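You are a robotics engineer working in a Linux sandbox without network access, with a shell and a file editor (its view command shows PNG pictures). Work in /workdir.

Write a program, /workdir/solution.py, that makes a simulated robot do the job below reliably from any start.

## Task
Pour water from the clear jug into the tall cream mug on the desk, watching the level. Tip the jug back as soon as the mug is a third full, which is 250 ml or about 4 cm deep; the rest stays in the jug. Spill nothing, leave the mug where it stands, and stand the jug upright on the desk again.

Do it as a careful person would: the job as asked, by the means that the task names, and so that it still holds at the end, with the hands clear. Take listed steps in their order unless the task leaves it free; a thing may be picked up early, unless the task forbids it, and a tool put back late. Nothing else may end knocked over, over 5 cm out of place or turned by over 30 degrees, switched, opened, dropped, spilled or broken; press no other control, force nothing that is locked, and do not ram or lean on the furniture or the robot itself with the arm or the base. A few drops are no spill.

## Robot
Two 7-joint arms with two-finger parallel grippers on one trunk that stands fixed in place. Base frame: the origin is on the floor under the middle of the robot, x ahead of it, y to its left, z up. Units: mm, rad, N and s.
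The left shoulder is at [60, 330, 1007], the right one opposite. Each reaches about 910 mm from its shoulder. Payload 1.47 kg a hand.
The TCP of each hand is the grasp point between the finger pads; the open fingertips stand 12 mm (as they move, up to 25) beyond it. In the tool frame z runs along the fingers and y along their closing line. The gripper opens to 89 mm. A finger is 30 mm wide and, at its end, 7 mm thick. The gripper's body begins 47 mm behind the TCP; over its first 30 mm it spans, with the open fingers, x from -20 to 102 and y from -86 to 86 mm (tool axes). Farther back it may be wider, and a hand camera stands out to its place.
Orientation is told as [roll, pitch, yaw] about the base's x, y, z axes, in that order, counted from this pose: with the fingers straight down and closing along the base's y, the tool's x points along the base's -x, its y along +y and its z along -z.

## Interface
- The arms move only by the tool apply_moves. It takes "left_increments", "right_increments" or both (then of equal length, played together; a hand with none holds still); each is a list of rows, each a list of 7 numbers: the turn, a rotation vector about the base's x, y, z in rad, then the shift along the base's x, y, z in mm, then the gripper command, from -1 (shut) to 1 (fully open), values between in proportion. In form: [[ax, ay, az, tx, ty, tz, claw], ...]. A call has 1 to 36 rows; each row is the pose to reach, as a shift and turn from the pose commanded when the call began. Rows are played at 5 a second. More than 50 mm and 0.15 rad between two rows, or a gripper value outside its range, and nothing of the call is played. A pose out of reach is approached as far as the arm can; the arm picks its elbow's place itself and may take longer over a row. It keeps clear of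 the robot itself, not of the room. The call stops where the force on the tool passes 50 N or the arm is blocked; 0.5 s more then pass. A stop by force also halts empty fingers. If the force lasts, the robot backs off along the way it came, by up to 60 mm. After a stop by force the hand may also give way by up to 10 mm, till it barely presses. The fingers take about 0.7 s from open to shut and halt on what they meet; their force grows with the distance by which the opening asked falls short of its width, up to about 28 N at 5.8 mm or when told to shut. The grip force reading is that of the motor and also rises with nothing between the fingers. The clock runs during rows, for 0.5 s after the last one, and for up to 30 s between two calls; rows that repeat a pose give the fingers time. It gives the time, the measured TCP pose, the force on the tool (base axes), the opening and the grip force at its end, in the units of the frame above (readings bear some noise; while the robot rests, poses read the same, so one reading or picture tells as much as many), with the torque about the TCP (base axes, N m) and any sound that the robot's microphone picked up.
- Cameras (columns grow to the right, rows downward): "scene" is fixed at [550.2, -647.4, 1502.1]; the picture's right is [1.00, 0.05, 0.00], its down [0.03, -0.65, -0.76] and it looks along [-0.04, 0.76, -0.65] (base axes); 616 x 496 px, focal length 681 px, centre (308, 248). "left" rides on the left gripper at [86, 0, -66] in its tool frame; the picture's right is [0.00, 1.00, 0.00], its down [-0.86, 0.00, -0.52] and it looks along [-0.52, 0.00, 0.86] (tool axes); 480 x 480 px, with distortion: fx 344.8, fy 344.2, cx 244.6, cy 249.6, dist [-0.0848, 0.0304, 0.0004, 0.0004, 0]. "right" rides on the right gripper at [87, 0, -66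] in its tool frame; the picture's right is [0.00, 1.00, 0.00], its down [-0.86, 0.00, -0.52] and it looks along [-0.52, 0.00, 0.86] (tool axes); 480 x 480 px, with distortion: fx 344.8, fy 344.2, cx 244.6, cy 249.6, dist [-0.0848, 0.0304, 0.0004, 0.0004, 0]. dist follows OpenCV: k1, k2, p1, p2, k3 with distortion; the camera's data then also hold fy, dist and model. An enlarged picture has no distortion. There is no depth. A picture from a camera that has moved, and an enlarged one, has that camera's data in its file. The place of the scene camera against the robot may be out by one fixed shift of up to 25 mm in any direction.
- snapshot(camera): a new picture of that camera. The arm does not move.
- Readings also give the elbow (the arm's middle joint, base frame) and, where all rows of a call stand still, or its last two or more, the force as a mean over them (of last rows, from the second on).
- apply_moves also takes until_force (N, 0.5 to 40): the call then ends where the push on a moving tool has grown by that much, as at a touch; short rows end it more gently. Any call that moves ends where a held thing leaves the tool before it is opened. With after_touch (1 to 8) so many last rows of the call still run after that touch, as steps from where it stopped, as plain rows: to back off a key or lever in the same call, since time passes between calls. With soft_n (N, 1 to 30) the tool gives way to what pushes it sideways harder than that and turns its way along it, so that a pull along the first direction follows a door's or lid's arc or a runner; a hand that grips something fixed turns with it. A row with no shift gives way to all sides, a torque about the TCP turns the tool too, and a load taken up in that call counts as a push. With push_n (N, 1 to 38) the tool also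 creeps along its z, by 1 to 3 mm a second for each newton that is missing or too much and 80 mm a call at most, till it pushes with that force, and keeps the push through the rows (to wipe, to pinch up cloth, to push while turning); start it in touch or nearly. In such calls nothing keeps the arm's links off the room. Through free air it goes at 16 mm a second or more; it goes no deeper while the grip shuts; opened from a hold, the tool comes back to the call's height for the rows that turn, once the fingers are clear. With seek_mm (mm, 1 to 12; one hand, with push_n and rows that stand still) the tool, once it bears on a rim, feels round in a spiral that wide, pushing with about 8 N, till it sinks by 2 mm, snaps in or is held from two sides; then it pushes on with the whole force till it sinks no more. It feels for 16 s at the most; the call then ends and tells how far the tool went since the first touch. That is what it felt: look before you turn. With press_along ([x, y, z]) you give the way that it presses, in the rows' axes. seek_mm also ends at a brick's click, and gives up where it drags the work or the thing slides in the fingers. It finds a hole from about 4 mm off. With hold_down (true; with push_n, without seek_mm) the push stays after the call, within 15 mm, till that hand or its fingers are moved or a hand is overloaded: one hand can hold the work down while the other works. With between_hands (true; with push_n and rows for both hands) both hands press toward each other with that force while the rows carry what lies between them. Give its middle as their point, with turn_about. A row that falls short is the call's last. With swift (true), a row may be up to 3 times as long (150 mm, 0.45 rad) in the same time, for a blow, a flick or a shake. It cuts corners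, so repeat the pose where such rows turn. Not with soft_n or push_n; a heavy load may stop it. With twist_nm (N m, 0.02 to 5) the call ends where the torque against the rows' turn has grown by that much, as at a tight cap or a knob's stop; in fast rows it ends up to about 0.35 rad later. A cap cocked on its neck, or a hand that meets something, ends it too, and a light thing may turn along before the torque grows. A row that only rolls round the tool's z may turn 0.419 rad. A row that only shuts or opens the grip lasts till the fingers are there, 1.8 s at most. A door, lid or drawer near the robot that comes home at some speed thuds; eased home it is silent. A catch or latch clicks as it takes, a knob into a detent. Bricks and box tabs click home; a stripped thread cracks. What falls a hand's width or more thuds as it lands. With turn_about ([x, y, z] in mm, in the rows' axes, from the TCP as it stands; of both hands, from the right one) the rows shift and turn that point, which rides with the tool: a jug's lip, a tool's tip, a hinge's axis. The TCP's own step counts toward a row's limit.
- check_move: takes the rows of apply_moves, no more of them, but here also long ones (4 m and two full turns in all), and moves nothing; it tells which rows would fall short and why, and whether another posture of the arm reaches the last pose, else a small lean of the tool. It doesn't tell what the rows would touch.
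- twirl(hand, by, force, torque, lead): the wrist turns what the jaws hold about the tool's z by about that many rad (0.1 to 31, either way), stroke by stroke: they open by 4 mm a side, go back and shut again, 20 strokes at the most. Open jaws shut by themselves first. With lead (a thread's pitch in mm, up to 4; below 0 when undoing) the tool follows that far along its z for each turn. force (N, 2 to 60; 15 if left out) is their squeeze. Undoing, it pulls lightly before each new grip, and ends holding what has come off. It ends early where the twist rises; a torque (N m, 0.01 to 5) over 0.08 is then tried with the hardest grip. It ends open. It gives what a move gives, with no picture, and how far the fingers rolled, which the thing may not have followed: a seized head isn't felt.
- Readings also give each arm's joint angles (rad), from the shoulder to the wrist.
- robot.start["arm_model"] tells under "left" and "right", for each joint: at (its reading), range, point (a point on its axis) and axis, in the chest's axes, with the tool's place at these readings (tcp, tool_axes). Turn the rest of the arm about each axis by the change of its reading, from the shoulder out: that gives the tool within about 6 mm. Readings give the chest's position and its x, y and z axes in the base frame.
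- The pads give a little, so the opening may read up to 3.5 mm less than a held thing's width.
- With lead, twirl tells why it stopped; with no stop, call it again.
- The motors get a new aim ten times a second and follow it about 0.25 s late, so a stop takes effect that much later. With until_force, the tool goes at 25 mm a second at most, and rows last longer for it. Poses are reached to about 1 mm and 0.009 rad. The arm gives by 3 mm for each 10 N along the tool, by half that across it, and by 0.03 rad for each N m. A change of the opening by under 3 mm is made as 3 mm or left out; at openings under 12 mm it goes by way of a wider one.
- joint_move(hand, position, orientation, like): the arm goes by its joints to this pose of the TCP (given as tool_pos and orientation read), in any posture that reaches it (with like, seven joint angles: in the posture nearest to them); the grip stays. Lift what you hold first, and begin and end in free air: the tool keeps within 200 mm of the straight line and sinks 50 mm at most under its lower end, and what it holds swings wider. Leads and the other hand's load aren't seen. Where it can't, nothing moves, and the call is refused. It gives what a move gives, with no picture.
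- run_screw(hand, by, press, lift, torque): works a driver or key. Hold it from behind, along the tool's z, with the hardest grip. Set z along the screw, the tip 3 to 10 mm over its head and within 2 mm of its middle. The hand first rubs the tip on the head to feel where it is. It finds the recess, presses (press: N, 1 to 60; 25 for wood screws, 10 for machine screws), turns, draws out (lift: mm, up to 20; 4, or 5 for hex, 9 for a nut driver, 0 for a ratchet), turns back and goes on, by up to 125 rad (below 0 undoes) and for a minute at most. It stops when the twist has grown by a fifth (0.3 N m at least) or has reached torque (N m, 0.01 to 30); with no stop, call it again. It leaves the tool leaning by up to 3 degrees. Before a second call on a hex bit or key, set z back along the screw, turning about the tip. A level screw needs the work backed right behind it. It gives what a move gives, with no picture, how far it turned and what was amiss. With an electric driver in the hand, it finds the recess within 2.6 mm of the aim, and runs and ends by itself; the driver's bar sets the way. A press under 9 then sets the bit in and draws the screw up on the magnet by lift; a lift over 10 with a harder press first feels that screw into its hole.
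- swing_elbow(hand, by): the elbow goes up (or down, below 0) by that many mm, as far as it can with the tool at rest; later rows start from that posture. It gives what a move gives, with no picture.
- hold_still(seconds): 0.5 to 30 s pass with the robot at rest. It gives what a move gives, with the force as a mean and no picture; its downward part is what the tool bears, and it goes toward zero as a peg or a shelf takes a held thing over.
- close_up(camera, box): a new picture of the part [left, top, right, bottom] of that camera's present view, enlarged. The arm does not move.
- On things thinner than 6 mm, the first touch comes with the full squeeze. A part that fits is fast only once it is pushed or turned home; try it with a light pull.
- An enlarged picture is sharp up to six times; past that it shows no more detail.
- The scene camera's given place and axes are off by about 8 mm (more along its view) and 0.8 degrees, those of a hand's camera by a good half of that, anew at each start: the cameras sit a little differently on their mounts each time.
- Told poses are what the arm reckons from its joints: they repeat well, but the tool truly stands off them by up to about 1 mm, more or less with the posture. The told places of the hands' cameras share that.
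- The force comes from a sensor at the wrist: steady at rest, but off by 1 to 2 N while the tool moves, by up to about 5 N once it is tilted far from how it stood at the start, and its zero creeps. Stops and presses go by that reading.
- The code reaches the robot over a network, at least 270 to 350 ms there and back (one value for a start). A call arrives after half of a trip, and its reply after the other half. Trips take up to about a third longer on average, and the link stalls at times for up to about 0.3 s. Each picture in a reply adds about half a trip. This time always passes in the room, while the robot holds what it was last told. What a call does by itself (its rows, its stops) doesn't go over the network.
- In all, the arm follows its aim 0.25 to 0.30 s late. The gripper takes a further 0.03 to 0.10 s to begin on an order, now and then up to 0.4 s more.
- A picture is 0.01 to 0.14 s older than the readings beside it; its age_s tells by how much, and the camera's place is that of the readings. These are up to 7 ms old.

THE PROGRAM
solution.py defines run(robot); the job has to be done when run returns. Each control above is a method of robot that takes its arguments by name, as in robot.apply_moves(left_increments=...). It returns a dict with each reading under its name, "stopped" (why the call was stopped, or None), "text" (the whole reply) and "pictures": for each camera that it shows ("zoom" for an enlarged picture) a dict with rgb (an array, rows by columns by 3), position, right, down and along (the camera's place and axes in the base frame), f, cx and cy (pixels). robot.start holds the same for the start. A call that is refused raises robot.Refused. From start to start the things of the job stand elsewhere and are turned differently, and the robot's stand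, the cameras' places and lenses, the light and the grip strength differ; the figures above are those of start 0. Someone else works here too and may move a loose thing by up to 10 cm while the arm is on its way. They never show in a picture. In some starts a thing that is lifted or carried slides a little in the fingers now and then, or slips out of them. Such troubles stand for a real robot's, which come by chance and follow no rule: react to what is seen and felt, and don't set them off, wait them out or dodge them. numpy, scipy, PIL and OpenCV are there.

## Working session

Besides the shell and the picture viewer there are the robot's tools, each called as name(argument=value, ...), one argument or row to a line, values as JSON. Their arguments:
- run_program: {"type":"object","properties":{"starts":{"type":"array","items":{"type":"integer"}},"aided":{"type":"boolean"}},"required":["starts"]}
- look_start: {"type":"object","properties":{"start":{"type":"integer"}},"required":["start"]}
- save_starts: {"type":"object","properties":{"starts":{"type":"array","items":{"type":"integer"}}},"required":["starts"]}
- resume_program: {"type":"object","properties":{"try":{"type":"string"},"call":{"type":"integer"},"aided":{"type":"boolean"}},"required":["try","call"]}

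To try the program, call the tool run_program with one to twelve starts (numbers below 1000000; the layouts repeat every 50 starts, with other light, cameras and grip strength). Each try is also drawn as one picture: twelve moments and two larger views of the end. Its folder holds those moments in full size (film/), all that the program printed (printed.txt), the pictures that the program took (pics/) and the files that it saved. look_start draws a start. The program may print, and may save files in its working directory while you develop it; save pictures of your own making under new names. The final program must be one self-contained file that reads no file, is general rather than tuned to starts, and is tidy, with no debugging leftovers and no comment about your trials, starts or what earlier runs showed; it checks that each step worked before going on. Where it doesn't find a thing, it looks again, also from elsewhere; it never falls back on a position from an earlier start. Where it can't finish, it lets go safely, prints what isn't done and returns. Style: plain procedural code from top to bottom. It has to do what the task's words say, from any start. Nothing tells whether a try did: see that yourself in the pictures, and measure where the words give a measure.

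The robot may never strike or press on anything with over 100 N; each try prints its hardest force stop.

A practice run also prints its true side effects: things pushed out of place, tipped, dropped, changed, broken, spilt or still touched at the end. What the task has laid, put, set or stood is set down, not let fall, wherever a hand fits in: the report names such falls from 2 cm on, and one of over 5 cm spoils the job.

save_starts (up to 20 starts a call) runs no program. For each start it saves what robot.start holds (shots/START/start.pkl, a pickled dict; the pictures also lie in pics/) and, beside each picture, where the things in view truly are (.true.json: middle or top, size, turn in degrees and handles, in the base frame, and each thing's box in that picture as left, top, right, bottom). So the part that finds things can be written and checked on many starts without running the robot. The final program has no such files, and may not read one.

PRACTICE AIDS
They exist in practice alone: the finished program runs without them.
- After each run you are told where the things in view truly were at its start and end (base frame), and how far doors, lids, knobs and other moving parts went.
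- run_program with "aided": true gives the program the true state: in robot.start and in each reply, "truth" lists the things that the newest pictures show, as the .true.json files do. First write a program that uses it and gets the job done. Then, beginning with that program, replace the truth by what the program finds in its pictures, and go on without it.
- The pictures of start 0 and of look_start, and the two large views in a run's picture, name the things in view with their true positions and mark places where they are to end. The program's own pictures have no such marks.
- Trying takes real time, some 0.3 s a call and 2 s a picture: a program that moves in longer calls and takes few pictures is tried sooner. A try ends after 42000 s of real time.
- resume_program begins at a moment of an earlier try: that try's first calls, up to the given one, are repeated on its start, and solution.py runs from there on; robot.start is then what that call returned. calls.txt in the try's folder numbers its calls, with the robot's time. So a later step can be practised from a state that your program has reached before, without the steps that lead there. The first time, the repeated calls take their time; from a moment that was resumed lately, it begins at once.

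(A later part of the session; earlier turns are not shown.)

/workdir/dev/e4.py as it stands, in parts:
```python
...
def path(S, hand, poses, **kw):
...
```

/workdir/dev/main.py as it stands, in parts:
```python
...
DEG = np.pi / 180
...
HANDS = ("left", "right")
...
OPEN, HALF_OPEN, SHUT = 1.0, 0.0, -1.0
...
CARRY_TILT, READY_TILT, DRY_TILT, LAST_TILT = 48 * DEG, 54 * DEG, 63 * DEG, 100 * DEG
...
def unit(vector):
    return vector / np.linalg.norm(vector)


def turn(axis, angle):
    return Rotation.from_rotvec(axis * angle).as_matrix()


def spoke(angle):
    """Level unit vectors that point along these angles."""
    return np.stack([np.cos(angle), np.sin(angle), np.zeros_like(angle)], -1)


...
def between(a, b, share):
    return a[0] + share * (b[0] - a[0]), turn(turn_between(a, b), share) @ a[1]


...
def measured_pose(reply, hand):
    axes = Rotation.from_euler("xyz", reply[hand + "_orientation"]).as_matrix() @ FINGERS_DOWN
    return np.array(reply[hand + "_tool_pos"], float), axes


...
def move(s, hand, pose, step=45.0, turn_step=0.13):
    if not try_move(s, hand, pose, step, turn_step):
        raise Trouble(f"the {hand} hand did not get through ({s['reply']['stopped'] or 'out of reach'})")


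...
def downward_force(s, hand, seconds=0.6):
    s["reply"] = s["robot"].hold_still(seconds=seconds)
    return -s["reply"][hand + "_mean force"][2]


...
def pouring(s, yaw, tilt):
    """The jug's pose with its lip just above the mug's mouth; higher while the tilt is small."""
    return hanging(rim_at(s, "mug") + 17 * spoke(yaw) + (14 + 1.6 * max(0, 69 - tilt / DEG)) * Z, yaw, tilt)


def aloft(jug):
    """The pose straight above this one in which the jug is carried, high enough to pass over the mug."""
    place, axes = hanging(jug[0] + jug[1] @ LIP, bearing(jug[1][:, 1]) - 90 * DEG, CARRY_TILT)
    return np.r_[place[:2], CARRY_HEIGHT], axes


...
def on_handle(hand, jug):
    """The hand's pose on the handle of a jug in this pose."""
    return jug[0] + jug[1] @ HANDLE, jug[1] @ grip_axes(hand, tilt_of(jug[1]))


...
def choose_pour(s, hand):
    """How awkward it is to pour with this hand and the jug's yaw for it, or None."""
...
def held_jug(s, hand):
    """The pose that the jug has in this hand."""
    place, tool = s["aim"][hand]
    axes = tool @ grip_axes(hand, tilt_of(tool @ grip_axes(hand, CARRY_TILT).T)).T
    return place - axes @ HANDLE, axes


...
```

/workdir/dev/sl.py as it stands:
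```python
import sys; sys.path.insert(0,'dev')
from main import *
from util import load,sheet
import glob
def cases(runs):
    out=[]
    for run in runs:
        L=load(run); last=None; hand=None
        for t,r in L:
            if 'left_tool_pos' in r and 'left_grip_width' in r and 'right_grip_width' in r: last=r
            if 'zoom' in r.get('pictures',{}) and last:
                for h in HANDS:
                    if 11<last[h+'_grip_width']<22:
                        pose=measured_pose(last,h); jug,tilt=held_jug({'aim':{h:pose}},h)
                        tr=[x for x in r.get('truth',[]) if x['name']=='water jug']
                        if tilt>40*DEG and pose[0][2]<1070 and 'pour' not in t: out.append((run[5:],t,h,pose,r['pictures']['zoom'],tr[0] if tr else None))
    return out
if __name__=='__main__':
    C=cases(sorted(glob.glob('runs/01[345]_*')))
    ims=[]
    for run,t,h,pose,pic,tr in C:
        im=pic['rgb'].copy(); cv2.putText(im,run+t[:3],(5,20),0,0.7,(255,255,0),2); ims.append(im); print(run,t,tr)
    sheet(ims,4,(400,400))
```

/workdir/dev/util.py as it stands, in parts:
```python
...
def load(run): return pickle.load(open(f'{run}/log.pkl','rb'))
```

```bash
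cd /workdir; sed -n 760,1040p dev/main.py; cat dev/wrap.py dev/track.py dev/nopour.py dev/mk.sh dev/ed.py
```

```text
def plan(s):
    """The hand that is to pour, and the shift that the jug needs first, if any."""
    options = []
    for hand in HANDS:
        pour_choice = choose_pour(s, hand)
        shifts = pour_choice and plan_shift(s, hand)
        if shifts:
            options.append((pour_choice[0] + 50 * shifts[0], hand, shifts[1]))
    if not options:
        raise Trouble("neither hand can bring the jug to the mug")
    return min(options, key=lambda option: option[0])[1:]


# ---------------------------------------------------------------- the jug by its rim

def lower_until_standing(s, hand, empty):
    """Lowers the hand until the desk bears what it holds."""
    for _ in range(20):
        load = downward_force(s, hand) - empty
        if load < 2.0:
            return
        try_move(s, hand, shifted(s["aim"][hand], -np.clip(0.45 * load, 2, 5) * Z), 2.5)


def shift_jug(s, way, hand, poses):
    """Carries the jug by its rim, just clear of the desk, for as long as it hangs in the fingers."""
    above, *poses, _ = poses
    s["grip"][hand] = HALF_OPEN
    move(s, hand, fingers_down(hand, above[0] + 20 * Z))
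    move(s, hand, above)
    if not mug_has_moved(s, take_picture(s, OTHER[hand])):
        move(s, hand, shifted(poses[0], 70 * Z))
        if jug_is_in_place(s, take_picture(s, hand)) and try_move(s, hand, poses[0], 8, until_force=4):
            empty = downward_force(s, hand)
            if 2 < set_grip(s, hand, SHUT) < 14:
                for stand, pose in zip(way, poses):
                    if not try_move(s, hand, shifted(pose, 18 * Z), 7, 0.09):
                        break
                    note_stand(s, stand)
                    if downward_force(s, hand) - empty < 2 or s["reply"][hand + "_grip_width"] < 2:
                        break
            lower_until_standing(s, hand, empty)
            set_grip(s, hand, HALF_OPEN)
    withdraw(s, hand)


# ---------------------------------------------------------------- the jug by its handle

def take_handle(s, hand, stand):
    """Shuts the fingers on the handle while the other hand watches. Tells whether it is held."""
    watcher = OTHER[hand]
    above, beside, grasp = stand_poses(hand, stand)[1][:3]
    s["grip"][hand] = HALF_OPEN
    move(s, hand, level_pose(hand))
    move(s, hand, above)
    move(s, hand, shifted(beside, 130 * Z))
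    if not try_move(s, hand, beside, 8, until_force=5):
        return False
    move(s, watcher, view_of(s, watcher, "jug", 480, 62 * DEG))
    held = False
    if jug_is_in_place(s, close_up_of(s, watcher, "jug")) and try_move(s, hand, grasp, 8, until_force=4):
        s["empty"] = downward_force(s, hand)
        held = (11 < set_grip(s, hand, SHUT) < 22 and jug_is_in_place(s, close_up_of(s, watcher, "jug"))
                and not mug_has_moved(s, take_picture(s, watcher)))
    park(s, watcher)
    if not held:
        set_grip(s, hand, HALF_OPEN)
        move(s, hand, beside, 15)
    return held


def held_jug(s, hand):
    """The pose that the jug has in this hand."""
    place, tool = s["aim"][hand]
    axes = tool @ grip_axes(hand, tilt_of(tool @ grip_axes(hand, CARRY_TILT).T)).T
    return place - axes @ HANDLE, axes


def carry(s, hand, jug, step=25.0, turn_step=0.07):
    move(s, hand, on_handle(hand, jug), step, turn_step)
    if s["reply"][hand + "_grip_width"] < 10:
        raise Trouble("the handle has slipped out of the fingers")


def lift_jug(s, hand, stand):
    """Rolls the jug onto its foot's edge and lifts it."""
    if not play(s, hand, [on_handle(hand, tipped(stand, share * CARRY_TILT)) for share in eased(30)]):
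        raise Trouble("the jug did not tip")
    carry(s, hand, shifted(tipped(stand, CARRY_TILT), 25 * Z), 8)
    if downward_force(s, hand) - s["empty"] < 6:
        raise Trouble("the jug did not come off the desk")
    s["lifted"] = True
    carry(s, hand, aloft(tipped(stand, CARRY_TILT)))


def watch(s, hand, about):
    """Looks at spout and mug with the other hand's camera.

    Gives whether the mug is still there, how far the lip is off its place, and the ml seen in the mug.
    """
    jug = held_jug(s, hand)
    mouth = jug[0] + RIM_HEIGHT["jug"] * jug[1][:, 2]
    pic = take_picture(s, OTHER[hand], (mouth + rim_at(s, "mug")) / 2, 110)
    rim = find_rim(pic, "mug", rim_at(s, "mug"), (15, 15))
    if not rim or apart(rim["middle"], rim_at(s, "mug")) > 8:
        return False, None, None
    return True, fit_held_jug(pic, jug), volume_seen(rim, about)


def tilt_jug(s, hand, yaw, tilt, slide, rows):
    """Tilts the jug about its lip, making up for a slide in the fingers, though never by going lower."""
    start = s["aim"][hand]
    goal = shifted(on_handle(hand, pouring(s, yaw, tilt)), -np.r_[slide[:2], min(slide[2], 0)])
    if not play(s, hand, [between(start, goal, row / rows) for row in range(1, rows + 1)]):
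        raise Trouble("the jug could not be tilted")


def blend(seen, weighed):
    return weighed if seen is None else 0.75 * seen + 0.25 * weighed


def pour(s, hand, yaw, slide):
    """Tilts the jug step by step, watching the level, and tips it back when that is reached or the mug has gone.

    Waves blur each reading, so the last few are averaged along the line on which the volume grows with
    the tilt. The weight that the hand loses tells where to look for the level.
    """
    tilt_jug(s, hand, yaw, READY_TILT, slide, 10)
    before = s["volume"]
    gross = before + ML_PER_N * downward_force(s, hand, 2.0)
    print("load %.0f" % (gross - ML_PER_N * s["empty"]))
    tilt, offsets, in_place = DRY_TILT + before / ML_PER_RAD, [], True
    tilt_jug(s, hand, yaw, tilt, slide, 8 + int(before / 20))
    while in_place and tilt < LAST_TILT and np.linalg.norm(slide) < MOST_SLIDE:
        if offsets:
            missing = WANTED - RUN_ON - ML_PER_RAD * tilt - np.mean(offsets[-4:])
            if missing < 8:
                break
            tilt += missing / np.ceil(missing / PORTION) / ML_PER_RAD
        else:
            tilt += np.clip((WANTED - before) / 3, 20, 65) / ML_PER_RAD
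        tilt_jug(s, hand, yaw, tilt, slide, 6)
        weighed = gross + ML_PER_N * s["reply"][hand + "_ft_force"][2]
        expected = (weighed + ML_PER_RAD * tilt + np.mean(offsets[-4:])) / 2 if offsets else max(weighed, before + 20)
        in_place, slide_seen, seen = watch(s, hand, expected)
        if slide_seen is not None:
            slide = slide + np.clip((slide_seen - slide) / 2, -6, 6)
        if offsets or (weighed > before + 90 if seen is None else seen > before + 15):
            s["volume"] = blend(seen, weighed)
            offsets.append(s["volume"] - ML_PER_RAD * tilt)
        print("pour %.1f t %.1f weighed %.0f seen %s c %s slide %s %.2f" % (tilt / DEG, s["reply"]["time"], weighed, seen and round(seen), offsets and round(offsets[-1]), slide_seen, DEBUG["fit"]))
    for tilt in np.linspace(tilt, READY_TILT, 3)[1:]:
        tilt_jug(s, hand, yaw, tilt, slide, 5)
    downward_force(s, hand, 1.0)
    weighed = gross - ML_PER_N * downward_force(s, hand, 2.0)
    seen = watch(s, hand, weighed)[2]
    s["volume"] = max(blend(seen, weighed), 0)
    print("after weighed %.0f seen %s" % (weighed, seen))


def fill_mug(s, hand):
    """Brings the lifted jug over the mug and pours, following the mug for as long as this hand reaches it."""
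    watcher = OTHER[hand]
    for _ in range(4):
        choice = choose_pour(s, hand)
        if not choice:
            return
        yaw = choice[1]
        expected = rim_at(s, "mug")
        carry(s, hand, aloft(pouring(s, yaw, READY_TILT)))
        if apart(locate(s, watcher, "mug", 500, 58 * DEG, [watcher])["middle"], expected) < 15:
            carry(s, hand, shifted(pouring(s, yaw, READY_TILT), 20 * Z))
            in_place, slide, _ = watch(s, hand, s["volume"])
            print("slide", in_place, slide, DEBUG.get("fit"))
            if in_place:
                if slide is None or np.linalg.norm(slide) > MOST_SLIDE:
                    raise Trouble("the jug has slid too far in the fingers")
                pour(s, hand, yaw, slide)
            carry(s, hand, aloft(held_jug(s, hand)))
        park(s, watcher)
        if s["volume"] > ENOUGH:
            return


def touch_down(s, hand, stand):
    """Carries the jug to the stand and lowers it. Tells whether the edge of its foot has come to bear on the desk."""
    landing = tipped(stand, 40 * DEG)
    for jug in (aloft(held_jug(s, hand)), aloft(landing), shifted(landing, 35 * Z)):
        if not try_move(s, hand, on_handle(hand, jug), 22, 0.06):
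            return False
    try_move(s, hand, on_handle(hand, shifted(landing, -25 * Z)), 2.5, until_force=4)
    return bool(s["reply"]["stopped"])


def roll_upright(s, hand, stand):
    """Rolls the jug back onto its foot, keeping a part of its weight in the hand until it stands."""
    jug = held_jug(s, hand)
    tilt = tilt_of(jug[1])
    high = jug[0][2] - tipped(stand, tilt)[0][2]
    while tilt > -15 * DEG:
        load = downward_force(s, hand, 0.5) - s["empty"]
        if tilt < 3 * DEG and load < 1.5:
            return
        if tilt > 10 * DEG:
            high += np.clip(0.3 * (4 - load), -3, 3)
        tilt -= (7 if tilt > 10 * DEG else 2.5) * DEG
        if not try_move(s, hand, on_handle(hand, shifted(tipped(stand, tilt), high * Z)), 10, 0.05):
            return


def put_back(s, hand):
    """Stands the jug up again, from wherever the hand holds it, and lets go of the handle."""
    if s["lifted"] and downward_force(s, hand) - s["empty"] > 4:
        try_move(s, hand, on_handle(hand, aloft(held_jug(s, hand))), 22, 0.06)
        park(s, OTHER[hand])
        old = stand_of(s["jug"])
        stands = chain([old] if stand_suits(s, hand, old, -5) else [], islice(stands_for(s, hand, old[0]), 3), [old])
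        stand = next((stand for stand in stands if touch_down(s, hand, stand)), None)
        if not stand:
            raise Trouble("the jug found no footing on the desk")
        note_stand(s, stand)
        s["lifted"] = False
    if not s["lifted"] and s["reply"][hand + "_grip_width"] > 10:
        roll_upright(s, hand, stand_of(s["jug"]))
    s["lifted"] = False
    set_grip(s, hand, HALF_OPEN)
    place, axes = s["aim"][hand]
    move(s, hand, (place - 70 * axes[:, 2], axes), 15)


def pour_with(s, hand):
    """One go at taking the jug, pouring and standing it up again."""
    stand = stand_of(s["jug"])
    if take_handle(s, hand, stand):
        try:
            lift_jug(s, hand, stand)
            fill_mug(s, hand)
        except Trouble as trouble:
            print(f"Putting the jug back, since {trouble}.")
        put_back(s, hand)
    withdraw(s, hand)


# ---------------------------------------------------------------- the job

def clear_hands(s):
    """Parks both hands after a step has gone wrong; one that has the jug stands it up first."""
    for hand in HANDS:
        if s["grip"][hand] == SHUT:
            put_back(s, hand)
        withdraw(s, hand)


def run(robot):
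    s = {"robot": robot, "reply": robot.start, "volume": 0.0, "lifted": False,
         "aim": {hand: measured_pose(robot.start, hand) for hand in HANDS},
         "grip": {hand: OPEN for hand in HANDS},
         "camera_error": {camera: np.zeros(3) for camera in HANDS + ("scene",)}}
    try:
        survey(s)
        for _ in range(10):
            hand, shift = plan(s)
            try:
                if shift:
                    shift_jug(s, *shift)
                else:
                    pour_with(s, hand)
            except Trouble as trouble:
                print(f"Beginning anew, since {trouble}.")
                clear_hands(s)
            look_again(s, "mug")
            look_again(s, "jug")
            if s["volume"] > ENOUGH:
                print(f"Done: the mug holds about {s['volume']:.0f} ml and the jug stands on the desk.")
                return
        raise Trouble("the jug could not be brought to the mug")
    except (Trouble, robot.Refused) as trouble:
        print(f"Not done, since {trouble}. The mug holds about {s['volume']:.0f} of {WANTED:.0f} ml.")


# ---- development wrapper
import pickle, traceback
np.set_printoptions(precision=1, suppress=True, linewidth=200)
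_LOG = []
_TRUTH = {}
_STAGE = ["start"]
class _Proxy:
    def __init__(self, robot): self._r = robot; self.start = robot.start; self.Refused = robot.Refused
    def __getattr__(self, name):
        def call(**kw):
            r = getattr(self._r, name)(**kw)
            for t in r.get("truth", []): _TRUTH[t["name"]] = t
            if name != "check_move": _LOG.append(("%03d_%s" % (len(_LOG), _STAGE[-1]), r))
            if (r.get("stopped") and _STAGE[-1] != "put_back") or (name != "check_move" and "out of reach" in r["text"]):
                print("   !", _STAGE[-1], len(_LOG), str(r.get("stopped"))[:90], [l[:150] for l in r["text"].split("\n") if "reach" in l])
            for l in r["text"].split("\n"):
                if l.startswith("sound") or "heard" in l: print("   ~", _STAGE[-1], l[:120])
            return r
        return call
def _err(s):
    out = ""
    if "water jug" in _TRUTH and "jug" in s:
        t = _TRUTH["water jug"]; a = t["yaw"] * DEG
        if t["tilt"] < 3: out += " jug err %s %.1f" % ((rim_at(s, "jug") - t["centre"] + 26.5 * spoke(a))[:2], wrapped(stand_of(s["jug"])[1] - a) / DEG)
        else: out += " jug tilt %d" % t["tilt"]
    if "mug" in _TRUTH and "mug" in s:
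        t = _TRUTH["mug"]; out += " mug err %s" % (rim_at(s, "mug") - t["centre"] + 20 * spoke(t["yaw"] * DEG))[:2]
    return out
def _traced(name):
    f = globals()[name]
    def g(s, *a):
        _STAGE.append(name)
        try: r = f(s, *a)
        finally: _STAGE.pop()
        extra = " corner %s" % s["corner"][:2] if name == "survey" else ""
        if name == "shift_jug": extra = " by %s%s to %s %.0f" % (a[1], " lean" if a[2][0][1][2, 2] > -0.99 else "", a[0][-1][0][:2], wrapped(a[0][-1][1]) / DEG)
        if name == "take_handle": extra = " " + a[0]
        if name == "look_again" and a[0] == "mug": return r
        print("%.0f" % s["reply"]["time"], name, r if isinstance(r, bool) else "", _err(s) + extra)
        return r
    globals()[name] = g
for _n in ("survey", "search", "shift_jug", "take_handle", "pour", "put_back", "look_again"): _traced(_n)
_run = run
def run(robot):
    try: _run(_Proxy(robot))
    except Exception: print(traceback.format_exc()[-900:])
    pickle.dump(_LOG, open("log.pkl", "wb"))

_play = play
def play(s, hand, poses, **options):
    ok = _play(s, hand, poses, **options)
    if s["lifted"] and s["grip"][hand] == SHUT and s["reply"][hand + "_grip_width"] > 11 and s["volume"] == 0:
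        jug = held_jug({"aim": {hand: measured_pose(s["reply"], hand)}}, hand); tilt = tilt_of(jug[1])
        r = s["robot"].snapshot(camera=OTHER[hand])
        for t in r.get("truth", []):
            if t["name"] == "water jug":
                print("   t %.0f tilt %.0f  d_tilt %.1f d_yaw %.1f d_handle" % (s["reply"]["time"], tilt / DEG, t["tilt"] - tilt / DEG, wrapped((t["yaw"] + 90) * DEG - bearing(jug[1][:, 1])) / DEG),
                      (t["handles"][0] - jug[0]) @ jug[1] - [106.5, 0, 134], "centre", (t["centre"] - jug[0]) @ jug[1] - [26.5, 0, 105])
    return ok


def pour(s, hand, yaw, slide):
    tilt_jug(s, hand, yaw, READY_TILT, slide, 10)
    w = s["aim"][OTHER[hand]]; cam = w[0] + w[1] @ CAMERA_AT - rim_at(s, "mug")
    print("load %.0f" % (ML_PER_N * (downward_force(s, hand, 1.5) - s["empty"])), "dist %.0f elev %.0f" % (np.linalg.norm(cam), np.arcsin(unit(cam)[2]) / DEG),
          [l[:260] for l in s["robot"].check_move(**rows_for(s, hand, [on_handle(hand, pouring(s, yaw, t * DEG)) for t in range(60, 101, 5)]))["text"].split("\n") if "reach" in l][:1])
    s["volume"] = 250.0
cd /workdir && cat dev/main.py $1 dev/wrap.py > solution.py
import re
class Ed:
    def __init__(s,p='dev/main.py'): s.p=p; s.t=open(p).read()
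    def rep(s,a,b,n=1):
        assert s.t.count(a)>=1,a
        assert n==0 or s.t.count(a)==n,(a,s.t.count(a))
        s.t=s.t.replace(a,b)
    def func(s,name,new):
        m=re.search(r'^def %s\(.*?(?=^def |^# -----|\Z)'%name,s.t,re.S|re.M); assert m,name
        s.t=s.t[:m.start()]+(new.strip('\n')+'\n\n\n' if new else '')+s.t[m.end():]
    def save(s): open(s.p,'w').write(s.t.rstrip('\n')+'\n')
```

```bash
cd /workdir; cat dev/tr.py; cat dev/x3.py; cat runs/023_start57/printed.txt; sed -n 110,150p runs/023_start57/calls.txt | cut -c1-200; cat dev/sl2.py
```

```text
import sys; sys.path.insert(0,'dev')
from util import load
from main import *
np.set_printoptions(precision=2,suppress=True,linewidth=200)
run,hand=sys.argv[1:3]; L=load(run)
a,b=map(int,sys.argv[3:5]) if len(sys.argv)>3 else (0,len(L))
for t,r in L[a:b]:
    if hand+'_tool_pos' in r and not r.get('pictures') and (len(sys.argv)>3 or (11<r[hand+'_grip_width']<22 and 'put_back' not in t)):
        pose=measured_pose(r,hand); jug=held_jug({"aim":{hand:pose}},hand); tilt=tilt_of(jug[1])
        print(t[:9],'%.0f %s tilt %.1f roll %.1f w %.1f gf %.0f F %s Mt %s q %s'%(r['time'],pose[0].round().astype(int),tilt/DEG,np.arcsin(jug[1][2,1])/DEG,r[hand+'_grip_width'],r[hand+'_finger_force'],np.round(r.get(hand+'_mean force',r[hand+'_ft_force']),1),np.array(r[hand+'_moment'])@pose[1],np.round(r[hand+'_joint angles'],1)))
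import re, pickle
def level_pose(hand):
    ahead = spoke(bearing(SURVEY_AT[hand] - SHOULDER[hand]))
    return SHOULDER[hand] + 610 * ahead + 90 * Z, np.column_stack([Z, np.cross(ahead, Z), ahead])

def run(robot):
    s = {"robot": robot, "reply": robot.start, "aim": {hand: measured_pose(robot.start, hand) for hand in HANDS}, "grip": {hand: OPEN for hand in HANDS}}
    for hand in HANDS: swing(s, hand, survey_pose(hand), WRIST_BENT_DOWN)
    for hand in HANDS: park(s, hand)
    hand = "left" if robot.start["left_tool_pos"][0] > 385 and robot.start["left_tool_pos"][0] < 385.4 else "right"
    k = SIDE[hand]; out = []
    def check(poses):
        t = robot.check_move(**rows_for(s, hand, poses))["text"]
        return None if "every row is in reach" in t else t
    for x, y, inward in product((565, 700), (-330, -200, -70, 60, 250), (-35, -10, 15, 50)):
        place = np.array([x, k * y, DESK]); stand = place, handle_yaw(hand, place, inward * DEG)
        hands = stand_poses(hand, stand)[1]
        d = [wrist_distance(hand, p) for p in hands]
        if min(d) < 290 or max(d) > 640: continue
        pre = check([level_pose(hand)] + hands)
        try_move(s, hand, level_pose(hand)); q0 = np.array(s["reply"][hand + "_joint angles"])
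        ok = try_move(s, hand, hands[0])
        q = np.array(s["reply"][hand + "_joint angles"])
        seq = hands[1:3] + [on_handle(hand, tipped(stand, t * DEG)) for t in (12, 24, 36, 48)] + hands[-1:]
        res = {"pre": pre, "stand": check(seq)}
        for mx, my, inw in ((560, 100, 0), (600, 330, 0), (720, 160, -10), (850, 220, -50), (790, 330, -55), (640, 0, -15), (700, -200, 0)):
            s["mug"] = {"middle": np.array([mx, k * my, 875.])}
            yaw = handle_yaw(hand, rim_at(s, "mug"), inw * DEG)
            ph = pour_poses(s, hand, yaw)[1]
            res[mx, my] = check(seq + ph + ph[::-1] + seq[::-1]) if ok and not res["stand"] else "x"
        park(s, hand)
        print(hand[0], x, y, inward, "d %.0f %.0f" % (min(d), max(d)), ok, q0[[2, 4]].round(1), q.round(1), "".join("." if v is None else "X" for v in res.values()), np.round(s["reply"][hand + "_joint angles"], 1)[[2, 4]])
        out.append((x, y, inward, res))
    pickle.dump(out, open("res.pkl", "wb"))
45 survey   jug err [-1.8  3.3] 0.2 mug err [-0.5  0.9] corner [582. 566.]
120 shift_jug   jug err [ 9.4 -1.8] 0.9 mug err [-0.5  0.9] by right to [ 662. -214.] 58
132 look_again   jug err [-1.1  3.1] 0.5 mug err [-0.6  0.6]
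165 take_handle True  jug err [-1.1  2.1] 0.5 mug err [-0.6  0.6] left
Putting the jug back, since the handle has slipped out of the fingers.
223 put_back   jug tilt 44 mug err [-0.6  0.6]
   ~ search heard: thud
Not done, since the jug is not to be seen standing on the desk. The mug holds about 0 of 250 ml.
110 139.1 s apply_moves
111 142.3 s apply_moves
112 143.8 s apply_moves
113 150.9 s apply_moves
114 151.3 s check_move
115 153.0 s apply_moves
116 153.3 s close_up
117 157.7 s apply_moves
118 159.1 s hold_still
119 161.3 s apply_moves
120 161.6 s close_up
121 162.1 s snapshot
122 164.3 s joint_move
123 165.3 s apply_moves
124 172.2 s apply_moves
125 175.0 s apply_moves
126 176.4 s hold_still
127 179.1 s apply_moves
128 179.4 s check_move
129 185.1 s apply_moves
130 190.7 s apply_moves
131 192.2 s hold_still
132 193.2 s apply_moves
133 194.3 s joint_move
134 195.4 s apply_moves
135 195.7 s check_move
136 196.8 s apply_moves
137 202.7 s apply_moves
138 207.8 s apply_moves
139 210.6 s apply_moves
140 215.3 s apply_moves
141 218.1 s apply_moves
142 220.8 s apply_moves
143 223.4 s apply_moves
144 225.4 s apply_moves
145 228.6 s joint_move
146 230.8 s apply_moves
147 231.2 s check_move
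148 233.4 s apply_moves
149 233.7 s close_up
150 235.8 s joint_move
import sys; sys.path.insert(0,'dev')
from sl import *
import time
np.set_printoptions(precision=1,suppress=True)
PLAY = np.array([3.0, 9.0, 6.0, 7 * DEG, 3.5 * DEG, 5 * DEG])

def fit_held(pic, jug, seed=0):
    pixels_a_mm = pic["f"] / np.linalg.norm(jug[0] - pic["position"])
    brush = cv2.getStructuringElement(cv2.MORPH_ELLIPSE, (int(3 * pixels_a_mm) * 2 + 1,) * 2)
    strokes = np.clip(cv2.morphologyEx(cv2.GaussianBlur(rim_layer(pic, "jug"), (0, 0), 0.4 * pixels_a_mm), cv2.MORPH_BLACKHAT, brush) / 0.4, 0, 1)
    outline = spoke(AROUND) * rim_radius("jug", AROUND)[:, None] + RIM_HEIGHT["jug"] * Z - HANDLE
    draw = np.random.default_rng(seed)
    guesses = draw.normal(size=(6000, 6)) * 1.3
    for blur in (4, 3, 2, 1.5, 1, 0.7, 0.5):
        slides = guesses * PLAY
        rims = HANDLE + slides[:, None, :3] + outline @ Rotation.from_rotvec(slides[:, 3:]).as_matrix().transpose(0, 2, 1)
        seen = np.nan_to_num(sample(pic, cv2.GaussianBlur(strokes, (0, 0), blur * pixels_a_mm), jug[0] + rims @ jug[1].T)).mean(1)
        best = np.argsort(0.002 * (guesses ** 2).sum(1) - seen)[:100]
        g=guesses[best[0]]
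        guesses = guesses[draw.choice(best, 3000)] + draw.normal(size=(3000, 6)) * blur / 12
    return rims[best[0]], seen[best[0]], g*PLAY, strokes

if __name__=='__main__':
  C=cases(sorted(glob.glob('runs/01[345]_*')))
  ims=[]
  for run,t,h,pose,pic,tr in C:
    forward = -SIDE[h] * Y
    grip = turn(Y, 8 * DEG) @ turn(X, SIDE[h] * 10 * DEG) @ np.column_stack([Z, np.cross(forward, Z), forward])
    axes=pose[1]@grip.T; jug=(pose[0]-axes@[105.5,0,128],axes)
    im=pic['rgb'].copy()
    for seed in range(3):
        t0=time.time(); rim,seen,g,st=fit_held(pic,jug,seed)
        R=Rotation.from_rotvec(g[3:]).as_matrix(); c=HANDLE+g[:3]+R@([26.5,0,105]-HANDLE)
        print(run,'seen %.2f'%seen,'lip',rim[45]-[-61,0,209],g[:3],g[3:]/DEG,'centre err',(jug[0]+axes@c-tr['centre']),'%.1fs'%(time.time()-t0))
    for p in project(pic,jug[0]+rim@axes.T): cv2.circle(im,tuple(p.round().astype(int)),1,(0,255,0),-1)
    ims.append(im)
  sheet(ims,4,(400,400))
```

```bash
cd /workdir; python3 dev/tr.py runs/023_start57 left 0 400 | grep -v "^0[0-4]" | tail -32 | cut -c1-210; python3 - <<'E'
import sys; sys.path.insert(0,'dev')
from util import load
L=load('runs/023_start57')
for t,r in L:
    if r.get('truth') and t[:3] in ('085','086','087','088','089','090') : print(t,[ (x['name'],x['centre'],x['yaw']) for x in r['truth'] if x['name'] in('mug','water jug')])
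print(L[-1][1].keys())
for t,r in L:
    if 'pour_with' in t or 'start' in t: last=r
print(last['text'][:1500])
E
```

```text
106_start 229 [ 559  228 1287] tilt 3.4 roll 43.3 w 43.5 gf 0 F [ -1.5  -0.5 -12.9] Mt [0.3  0.   0.24] q [ 0.2 -0.3 -0.   1.8 -0.   0.9  0. ]
107_start 231 [ 561  228 1282] tilt 4.8 roll 43.5 w 87.7 gf 0 F [ -0.3  -0.2 -12.6] Mt [0.46 0.01 0.41] q [ 0.2 -0.3 -0.   1.8 -0.   0.9  0. ]
108_look_ 233 [ 598  194 1103] tilt 4.2 roll 35.4 w 87.7 gf 0 F [ -0.7   0.  -12.6] Mt [0.38 0.1  0.47] q [ 0.2 -0.2  0.   2.3 -0.   0.1  0. ]
110_look_ 236 [ 560  227 1287] tilt 4.6 roll 43.6 w 87.7 gf 0 F [ -0.3  -0.1 -13.1] Mt [0.44 0.06 0.42] q [ 0.2 -0.3  0.   1.8 -0.   0.9  0. ]
111_look_ 237 [ 560  228 1288] tilt 4.6 roll 43.4 w 87.7 gf 0 F [ -0.3  -0.2 -12.8] Mt [0.48 0.02 0.38] q [ 0.2 -0.3  0.   1.8 -0.   0.9  0. ]
112_look_ 239 [ 560  227 1288] tilt 4.7 roll 43.4 w 87.7 gf 0 F [ -0.2   0.1 -12.8] Mt [0.43 0.04 0.42] q [ 0.2 -0.3  0.   1.8 -0.   0.9  0. ]
115_look_ 242 [ 560  227 1288] tilt 4.7 roll 43.4 w 87.7 gf 0 F [ -0.5   0.  -12.9] Mt [0.41 0.06 0.43] q [ 0.2 -0.3  0.   1.8 -0.   0.9  0. ]
116_look_ 243 [ 560  228 1288] tilt 4.7 roll 43.4 w 87.7 gf 0 F [ -0.2  -0.2 -12.8] Mt [0.43 0.05 0.4 ] q [ 0.2 -0.3  0.   1.8 -0.   0.9  0. ]
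117_searc 244 [ 560  228 1288] tilt 4.6 roll 43.4 w 87.7 gf 0 F [ -0.2  -0.1 -12.8] Mt [0.44 0.04 0.4 ] q [ 0.2 -0.3  0.   1.8 -0.   0.9  0. ]
119_searc 246 [ 560  227 1288] tilt 4.6 roll 43.4 w 87.7 gf 0 F [ -0.4  -0.2 -12.9] Mt [0.44 0.06 0.41] q [ 0.2 -0.3  0.   1.8 -0.   0.9  0. ]
120_searc 247 [ 560  227 1288] tilt 4.7 roll 43.4 w 87.7 gf 0 F [ -0.2  -0.1 -12.9] Mt [0.45 0.04 0.41] q [ 0.2 -0.3  0.   1.8 -0.   0.9  0. ]
121_searc 248 [ 560  228 1288] tilt 4.7 roll 43.4 w 87.7 gf 0 F [ -0.2  -0.2 -12.9] Mt [0.44 0.07 0.39] q [ 0.2 -0.3  0.   1.8 -0.   0.9  0. ]
123_searc 250 [ 560  228 1288] tilt 4.6 roll 43.4 w 87.7 gf 0 F [ -0.3  -0.1 -12.9] Mt [0.45 0.06 0.4 ] q [ 0.2 -0.3  0.   1.8 -0.   0.9  0. ]
124_searc 251 [ 560  227 1288] tilt 4.7 roll 43.4 w 87.7 gf 0 F [ -0.2  -0.2 -12.9] Mt [0.44 0.05 0.41] q [ 0.2 -0.3  0.   1.8 -0.   0.9  0. ]
126_searc 254 [ 566  120 1289] tilt 4.4 roll 43.3 w 87.7 gf 0 F [ -0.3  -0.6 -12.9] Mt [0.48 0.02 0.41] q [ 0.3 -0.2  0.1  1.7  0.   0.9 -0. ]
128_searc 256 [ 561  232 1289] tilt 4.3 roll 43.7 w 87.0 gf 0 F [  0.2   2.2 -12.6] Mt [0.43 0.02 0.38] q [ 0.2 -0.3 -0.   1.8 -0.   0.9 -0. ]
129_searc 257 [ 560  227 1289] tilt 4.3 roll 43.7 w 87.7 gf 0 F [ -0.3  -0.1 -12.7] Mt [0.51 0.01 0.39] q [ 0.2 -0.3  0.   1.8 -0.   0.9  0. ]
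130_searc 258 [ 560  227 1289] tilt 4.3 roll 43.7 w 87.7 gf 0 F [  0.   -0.3 -12.8] Mt [0.47 0.03 0.41] q [ 0.2 -0.3  0.   1.8 -0.   0.9  0. ]
132_searc 261 [ 560  228 1289] tilt 4.2 roll 43.7 w 87.7 gf 0 F [ -0.2   0.  -12.9] Mt [0.45 0.05 0.4 ] q [ 0.2 -0.3  0.   1.8 -0.   0.9  0. ]
133_searc 263 [ 560  227 1289] tilt 4.2 roll 43.7 w 87.7 gf 0 F [ -0.2  -0.2 -13. ] Mt [0.48 0.04 0.4 ] q [ 0.2 -0.3  0.   1.8 -0.   0.9  0. ]
135_searc 265 [ 557  330 1288] tilt 4.2 roll 43.4 w 87.7 gf 0 F [ -0.2  -0.5 -12.8] Mt [0.44 0.06 0.42] q [ 0.1 -0.4 -0.1  1.8 -0.1  0.9  0. ]
137_searc 267 [ 559  224 1289] tilt 4.5 roll 43.3 w 88.4 gf 0 F [ -0.7  -4.  -11.6] Mt [ 0.57 -0.01  0.42] q [ 0.2 -0.3  0.   1.8 -0.   0.9  0. ]
138_searc 269 [ 559  228 1290] tilt 2.9 roll 43.2 w 88.7 gf 0 F [-0.3 -0.3  0.4] Mt [0.04 0.   0.01] q [ 0.2 -0.3  0.   1.8  0.   0.9 -0. ]
139_searc 271 [ 559  228 1290] tilt 2.9 roll 43.2 w 88.7 gf 0 F [-0.4 -0.1  0.4] Mt [ 0.02 -0.    0.01] q [ 0.2 -0.3  0.   1.8  0.   0.9 -0. ]
141_searc 274 [ 559  227 1290] tilt 3.0 roll 43.3 w 88.7 gf 0 F [-0.2 -0.2  0.2] Mt [ 0.03 -0.03  0.  ] q [ 0.2 -0.3  0.   1.8  0.   0.9 -0. ]
142_searc 276 [ 559  227 1290] tilt 2.9 roll 43.2 w 88.7 gf 0 F [-0.2 -0.1  0.3] Mt [ 0.02 -0.03  0.  ] q [ 0.2 -0.3  0.   1.8  0.   0.9 -0. ]
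144_searc 278 [ 470  231 1290] tilt 3.1 roll 43.3 w 88.7 gf 0 F [ 0.1 -0.4  0.9] Mt [ 0.04 -0.11  0.01] q [ 0.2 -0.6  0.   2.   0.   1.  -0. ]
146_searc 281 [ 558  227 1291] tilt 3.0 roll 43.3 w 88.7 gf 0 F [-0.2  0.   0.1] Mt [ 0.01 -0.01  0.01] q [ 0.2 -0.3  0.   1.8  0.   0.9 -0. ]
147_searc 283 [ 559  227 1291] tilt 3.0 roll 43.3 w 88.7 gf 0 F [-0.2 -0.1  0.2] Mt [ 0.03 -0.01 -0.  ] q [ 0.2 -0.3  0.   1.8  0.   0.9 -0. ]
148_searc 284 [ 559  227 1291] tilt 3.0 roll 43.3 w 88.7 gf 0 F [-0.4 -0.1  0.2] Mt [0.02 0.01 0.  ] q [ 0.2 -0.3  0.   1.8  0.   0.9 -0. ]
150_searc 286 [ 559  228 1291] tilt 3.0 roll 43.1 w 88.7 gf 0 F [-0.2  0.   0.3] Mt [-0.   -0.03 -0.  ] q [ 0.2 -0.3  0.   1.8  0.   0.9 -0. ]
151_searc 288 [ 559  227 1291] tilt 3.0 roll 43.2 w 88.7 gf 0 F [-0.1 -0.1  0.3] Mt [-0.02 -0.04 -0.  ] q [ 0.2 -0.3  0.   1.8  0.   0.9 -0. ]
085_take_handle [('water jug', [667.0, -189.0, 845.0], 57.0), ('mug', [709.0, 178.0, 808.0], 123.0)]
086_take_handle [('water jug', [667.0, -189.0, 845.0], 57.0), ('mug', [709.0, 178.0, 808.0], 123.0)]
087_start [('water jug', [611.0, -274.0, 866.0], 54.0), ('mug', [709.0, 178.0, 808.0], 123.0)]
088_start [('water jug', [612.0, -274.0, 896.0], 54.0), ('mug', [709.0, 178.0, 808.0], 123.0)]
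089_start [('water jug', [612.0, -274.0, 896.0], 54.0), ('mug', [709.0, 178.0, 808.0], 123.0)]
090_start [('water jug', [609.0, -273.0, 1034.0], 56.0), ('mug', [709.0, 178.0, 808.0], 123.0)]
dict_keys(['stopped', 'text', 'taken', 'truth', 'pictures'])
time: 230.8
left_tool_pos: [561.2, 227.9, 1281.8]
left_orientation: [-0.032, 0.752, 2.918]
left_ft_force: [0.3, 0.2, -13.0]
left_mean force: [-0.34, -0.17, -12.58]
left_moment: [0.6, -0.13, 0.01]
left_grip_width: 87.7
left_finger_force: 0.1
left_joint angles: [0.222, -0.335, -0.009, 1.812, -0.033, 0.913, 0.01]
left_elbow: [14.8, 341.0, 1301.0]
right_tool_pos: [531.7, -188.2, 1290.9]
right_orientation: [0.004, 0.756, -2.848]
right_ft_force: [-0.3, -0.3, -0.3]
right_mean force: [-0.25, -0.25, -0.3]
right_moment: [0.05, -0.05, 0.02]
right_grip_width: 88.7
right_finger_force: 0.1
right_joint angles: [0.258, -0.387, 0.024, 1.831, 0.016, 0.942, -0.01]
right_elbow: [0.1, -345.0, 1297.9]
left joints allow a turn about the tool's z of: [3.316, -3.665]
chest position: [0.3, 0.0, 1006.9]
chest axes: [[1.0, 0.0, -0.0002], [0.0, 1.0, -0.0001], [0.0002, 0.0001, 1.0]]
```

```bash
cd /workdir; python3 dev/tr.py runs/023_start57 left 78 106 | cut -c1-170; python3 - <<'E'
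import sys; sys.path.insert(0,'dev')
from util import load
L=load('runs/023_start57')
for t,r in L[86:96]:
    print(t,[ x for x in r.get('truth',[]) if x['name'] in('water jug',)])
E
```

```text
078_take_ 153 [650 -82 881] tilt 0.1 roll -0.2 w 44.5 gf 0 F [-0.3 -0.3  0.7] Mt [ 0.05 -0.14  0.01] q [ 0.5  1.   0.2  1.8  0.  -1.2 -0.1]
080_take_ 158 [ 708 -119  876] tilt 0.1 roll -0.2 w 44.5 gf 0 F [-0.5  0.   0.5] Mt [ 0.04 -0.11 -0.  ] q [ 0.5  1.2  0.2  1.4  0.  -1.  -0.1]
081_take_ 159 [ 709 -120  876] tilt 0.1 roll -0.2 w 44.5 gf 0 F [-0.3 -0.1  0.6] Mt [ 0.03 -0.08  0.  ] q [ 0.5  1.2  0.2  1.4  0.  -1.  -0.1]
082_take_ 161 [ 707 -121  877] tilt -0.4 roll -0.2 w 15.6 gf 28 F [-2.1 -2.6  1.2] Mt [-0.04 -0.29 -0.31] q [ 0.5  1.2  0.2  1.4  0.  -1.  -0.1]
085_take_ 164 [ 708 -121  877] tilt -0.4 roll -0.2 w 15.6 gf 28 F [-2.6 -2.6  2.1] Mt [-0.15 -0.28 -0.29] q [ 0.5  1.2  0.2  1.4  0.  -1.  -0.1]
086_take_ 165 [ 708 -121  877] tilt -0.4 roll -0.2 w 15.6 gf 27 F [-2.6 -2.4  1.8] Mt [ 0.02 -0.27 -0.35] q [ 0.5  1.2  0.2  1.4  0.  -1.  -0.1]
087_start 172 [ 626 -249  947] tilt 48.0 roll 0.2 w 15.6 gf 27 F [ -0.5  -0.2 -12. ] Mt [-0.11 -0.13  0.19] q [ 1.   1.2 -0.2  1.2  0.5 -0.8 -1. ]
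088_start 175 [ 626 -250  977] tilt 48.1 roll 0.2 w 15.6 gf 28 F [ -0.4  -0.1 -12.6] Mt [-0.08 -0.13  0.25] q [ 1.   1.1 -0.2  1.3  0.5 -0.8 -1. ]
089_start 176 [ 626 -249  976] tilt 48.1 roll 0.2 w 15.6 gf 28 F [ -0.4  -0.2 -12.6] Mt [-0.06 -0.15  0.25] q [ 1.   1.1 -0.2  1.3  0.5 -0.8 -1. ]
090_start 179 [ 626 -250 1115] tilt 48.2 roll 0.2 w 15.6 gf 28 F [ -0.3  -0.4 -12.5] Mt [-0.05 -0.13  0.24] q [ 1.1  0.8 -0.2  1.3  0.7 -0.6 -1.2]
091_start 185 [ 695   45 1116] tilt 47.9 roll 0.4 w 17.7 gf 25 F [ -0.4  -0.3 -12.8] Mt [0.1  0.03 0.26] q [ 0.6  0.4 -0.2  2.   0.  -0.9 -0.7]
092_start 191 [ 765  340 1116] tilt 48.1 roll 0.1 w 4.1 gf 25 F [ -0.4  -0.4 -12.5] Mt [0.3  0.2  0.39] q [ 0.   0.5 -0.3  1.8 -0.6 -0.9 -0.3]
093_put_b 192 [ 765  340 1116] tilt 48.1 roll 0.1 w 4.1 gf 26 F [ -0.4  -0.5 -12.5] Mt [0.29 0.18 0.39] q [ 0.   0.5 -0.3  1.8 -0.6 -0.9 -0.3]
094_put_b 193 [ 765  340 1116] tilt 48.1 roll 0.1 w 4.1 gf 25 F [ -0.4  -0.5 -12.5] Mt [0.3  0.19 0.39] q [ 0.   0.5 -0.3  1.8 -0.6 -0.9 -0.3]
095_put_b 194 [ 765  340 1116] tilt 48.1 roll 0.1 w 4.1 gf 25 F [ -0.3  -0.5 -12.4] Mt [0.3  0.19 0.39] q [ 0.   0.5 -0.3  1.8 -0.6 -0.9 -0.3]
096_put_b 195 [ 765  340 1116] tilt 48.1 roll 0.1 w 4.1 gf 25 F [ -0.3  -0.5 -12.5] Mt [0.31 0.19 0.39] q [ 0.   0.5 -0.3  1.8 -0.6 -0.9 -0.3]
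097_put_b 197 [ 765  340 1116] tilt 48.1 roll 0.1 w 4.1 gf 26 F [ -0.3  -0.4 -12.5] Mt [0.3  0.17 0.38] q [ 0.   0.5 -0.3  1.8 -0.6 -0.9 -0.3]
098_put_b 203 [ 700   54 1116] tilt 47.9 roll 0.2 w 4.1 gf 26 F [ -0.1  -0.2 -12.9] Mt [0.31 0.27 0.38] q [ 0.5  0.4 -0.1  2.  -0.  -0.9 -0.7]
099_put_b 208 [ 637 -233 1114] tilt 47.9 roll 0.5 w 4.1 gf 25 F [ -0.3  -0.2 -12.6] Mt [0.28 0.22 0.37] q [ 1.   0.8 -0.2  1.4  0.6 -0.6 -1.1]
100_put_b 211 [ 642 -225  983] tilt 40.4 roll 0.6 w 4.1 gf 25 F [ -0.3  -0.5 -12.9] Mt [0.3  0.26 0.54] q [ 0.9  1.  -0.1  1.4  0.4 -0.8 -0.9]
101_put_b 215 [ 642 -224  953] tilt 40.1 roll 0.4 w 4.1 gf 25 F [ -0.3  -0.3 -12.5] Mt [0.25 0.24 0.55] q [ 0.9  1.1 -0.1  1.3  0.4 -0.9 -0.8]
102_put_b 218 [ 642 -224  944] tilt 39.9 roll 0.4 w 4.1 gf 25 F [-0.2  0.3 -8.6] Mt [0.15 0.15 0.51] q [ 0.9  1.1 -0.1  1.3  0.4 -0.9 -0.8]
103_put_b 221 [ 643 -225  955] tilt 39.8 roll -0.4 w 43.5 gf 0 F [0.4 0.4 2.8] Mt [-0.11 -0.18  0.05] q [ 0.9  1.1 -0.1  1.3  0.4 -0.9 -0.8]
104_put_b 223 [ 582 -188  942] tilt 40.5 roll -0.3 w 45.2 gf 4 F [-0.9 -1.2 -9.9] Mt [0.12 0.12 0.26] q [ 1.   1.  -0.1  1.7  0.4 -1.1 -0.8]
105_start 225 [ 583 -186 1046] tilt 40.8 roll -0.4 w 45.6 gf 3 F [  0.2  -0.5 -12.7] Mt [0.28 0.25 0.38] q [ 1.   0.7 -0.1  1.8  0.4 -1.  -0.9]
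086_take_handle [{'name': 'water jug', 'centre': [667.0, -189.0, 845.0], 'size': [175.0, 119.0, 210.0], 'yaw': 57.0, 'tilt': 0, 'foot_top_z': [740.0, 950.0], 'handles': [[710.0, -121.0, 874.0]]}]
087_start [{'name': 'water jug', 'centre': [611.0, -274.0, 866.0], 'size': [175.0, 119.0, 210.0], 'yaw': 54.0, 'tilt': 49, 'foot_top_z': [731.0, 1001.0], 'handles': [[630.0, -248.0, 945.0]]}]
088_start [{'name': 'water jug', 'centre': [612.0, -274.0, 896.0], 'size': [175.0, 119.0, 210.0], 'yaw': 54.0, 'tilt': 49, 'foot_top_z': [761.0, 1031.0], 'handles': [[630.0, -249.0, 975.0]]}]
089_start [{'name': 'water jug', 'centre': [612.0, -274.0, 896.0], 'size': [175.0, 119.0, 210.0], 'yaw': 54.0, 'tilt': 49, 'foot_top_z': [760.0, 1031.0], 'handles': [[630.0, -249.0, 975.0]]}]
090_start [{'name': 'water jug', 'centre': [609.0, -273.0, 1034.0], 'size': [175.0, 119.0, 210.0], 'yaw': 56.0, 'tilt': 49, 'foot_top_z': [898.0, 1170.0], 'handles': [[626.0, -247.0, 1114.0]]}]
091_start [{'name': 'water jug', 'centre': [671.0, 24.0, 1035.0], 'size': [175.0, 119.0, 210.0], 'yaw': 67.0, 'tilt': 48, 'foot_top_z': [900.0, 1170.0], 'handles': [[683.0, 53.0, 1114.0]]}]
092_start [{'name': 'water jug', 'centre': [723.0, 315.0, 1034.0], 'size': [175.0, 119.0, 210.0], 'yaw': 74.0, 'tilt': 42, 'foot_top_z': [895.0, 1174.0], 'handles': [[736.0, 353.0, 1109.0]]}]
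093_put_back [{'name': 'water jug', 'centre': [723.0, 315.0, 1034.0], 'size': [175.0, 119.0, 210.0], 'yaw': 74.0, 'tilt': 42, 'foot_top_z': [895.0, 1174.0], 'handles': [[736.0, 353.0, 1109.0]]}]
094_put_back [{'name': 'water jug', 'centre': [723.0, 315.0, 1034.0], 'size': [175.0, 119.0, 210.0], 'yaw': 74.0, 'tilt': 42, 'foot_top_z': [895.0, 1174.0], 'handles': [[736.0, 353.0, 1109.0]]}]
095_put_back [{'name': 'water jug', 'centre': [723.0, 315.0, 1034.0], 'size': [175.0, 119.0, 210.0], 'yaw': 74.0, 'tilt': 42, 'foot_top_z': [895.0, 1174.0], 'handles': [[736.0, 353.0, 1109.0]]}]
```

```bash
cd /workdir; cat > dev/x4.py <<'E'

def run(robot):
    hand = "left"
    s = {"robot": robot, "reply": robot.start, "lifted": True, "aim": {h: measured_pose(robot.start, h) for h in HANDS}, "grip": {"left": SHUT, "right": OPEN}}
    a = held_jug(s, hand); a = aloft(a)
    s["mug"] = {"middle": np.array([709, 178, 875.]) - 20 * spoke(123 * DEG)}
    b = aloft(pouring(s, choose_pour(s, hand)[1], READY_TILT))
    def pose(share, lean):
        p, ax = on_handle(hand, between(a, b, share))
        return p, turn(unit(np.cross(Z, ax[:, 2])), lean * DEG) @ ax
    def tell(tag):
        r = s["reply"]; p, ax = measured_pose(r, hand)
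        t = [t for t in r["truth"] if t["name"] == "water jug"][0]
        m = np.array(r[hand + "_moment"])
        print(tag, "t %.0f lean %.1f w %.1f" % (r["time"], -np.arcsin(ax[2, 2]) / DEG, r[hand + "_grip_width"]), "handle", (t["handles"][0] - p) @ ax, "centre", (t["centre"] - p) @ ax, "tilt", t["tilt"],
              "lever %.0f" % (1000 * m @ unit(np.cross(Z, ax[:, 2])) / 12.8))
        return ((t["handles"][0] - p) @ ax)[2]
    downward_force(s, hand); tell("start")
    at = 0.0
    for lean, step in PLAN:
        move(s, hand, pose(at, lean)); tell(" lean")
        at = 0.5 - at
        move(s, hand, pose(at, lean), step, 0.07 * step / 25); z = tell("step %d to %.1f" % (step, at))
        if abs(z) > 17: break
PLAN = [(3, 25), (3, 25), (0, 10), (0, 10), (1.5, 25), (1.5, 25), (0, 45), (0, 45), (0, 25)]
E
sh dev/mk.sh dev/x4.py
```

```text
(no output)
```

resume_program(
  try="023_start57",
  call=127,
  aided=true,
)

```text
start 57: the program ran to its end; ended at 179 s after 0 calls; force stops 0; side effects: water jug tipped; picture: runs/024_start57/film.png
truly, at the start (base frame, mm): water jug middle [682.0, -277.0, 845.0], turned 83.0 degrees; mug middle [709.0, 178.0, 808.0], turned 123.0 degrees
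truly, at the end (base frame, mm): water jug middle [610.0, -273.0, 1034.0], turned 56.0 degrees; mug middle [709.0, 178.0, 808.0], turned 123.0 degrees; tablet computer middle [907.0, -73.0, 841.0], turned -89.0 degrees
truly, parts that move: audio interface gain knob turns from 0 (shut) to 270 (open) degrees: 0 at the start, 0 to 0 on the way, 0 at the end; audio interface monitor knob turns from 0 (shut) to 270 (open) degrees: 135 at the start, 135 to 135 on the way, 135 at the end
Traceback (most recent call last):
  File "solution.py", line 1111, in run
    try: _run(_Proxy(robot))
         ~~~~^^^^^^^^^^^^^^^
  File "solution.py", line 1046, in run
    b = aloft(pouring(s, choose_pour(s, hand)[1], READY_TILT))
                         ~~~~~~~~~~~^^^^^^^^^
  File "solution.py", line 648, in choose_pour
    room = room_to_furniture(s, balls_of(jugs, hands))
  File "solution.py", line 615, in room_to_furniture
    x, y, z = (balls[:, :3] - s["corner"]).T
                              ~^^^^^^^^^^
KeyError: 'corner'
```

```bash
cd /workdir; sed -i 's/"lifted": True, "aim"/"lifted": True, "corner": np.array([582., 566, 740]), "aim"/' dev/x4.py; sh dev/mk.sh dev/x4.py; grep -n corner dev/x4.py | cut -c1-150
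```

```text
4:    s = {"robot": robot, "reply": robot.start, "lifted": True, "corner": np.array([582., 566, 740]), "aim": {h: measured_pose(robot.start, h) for h 
```

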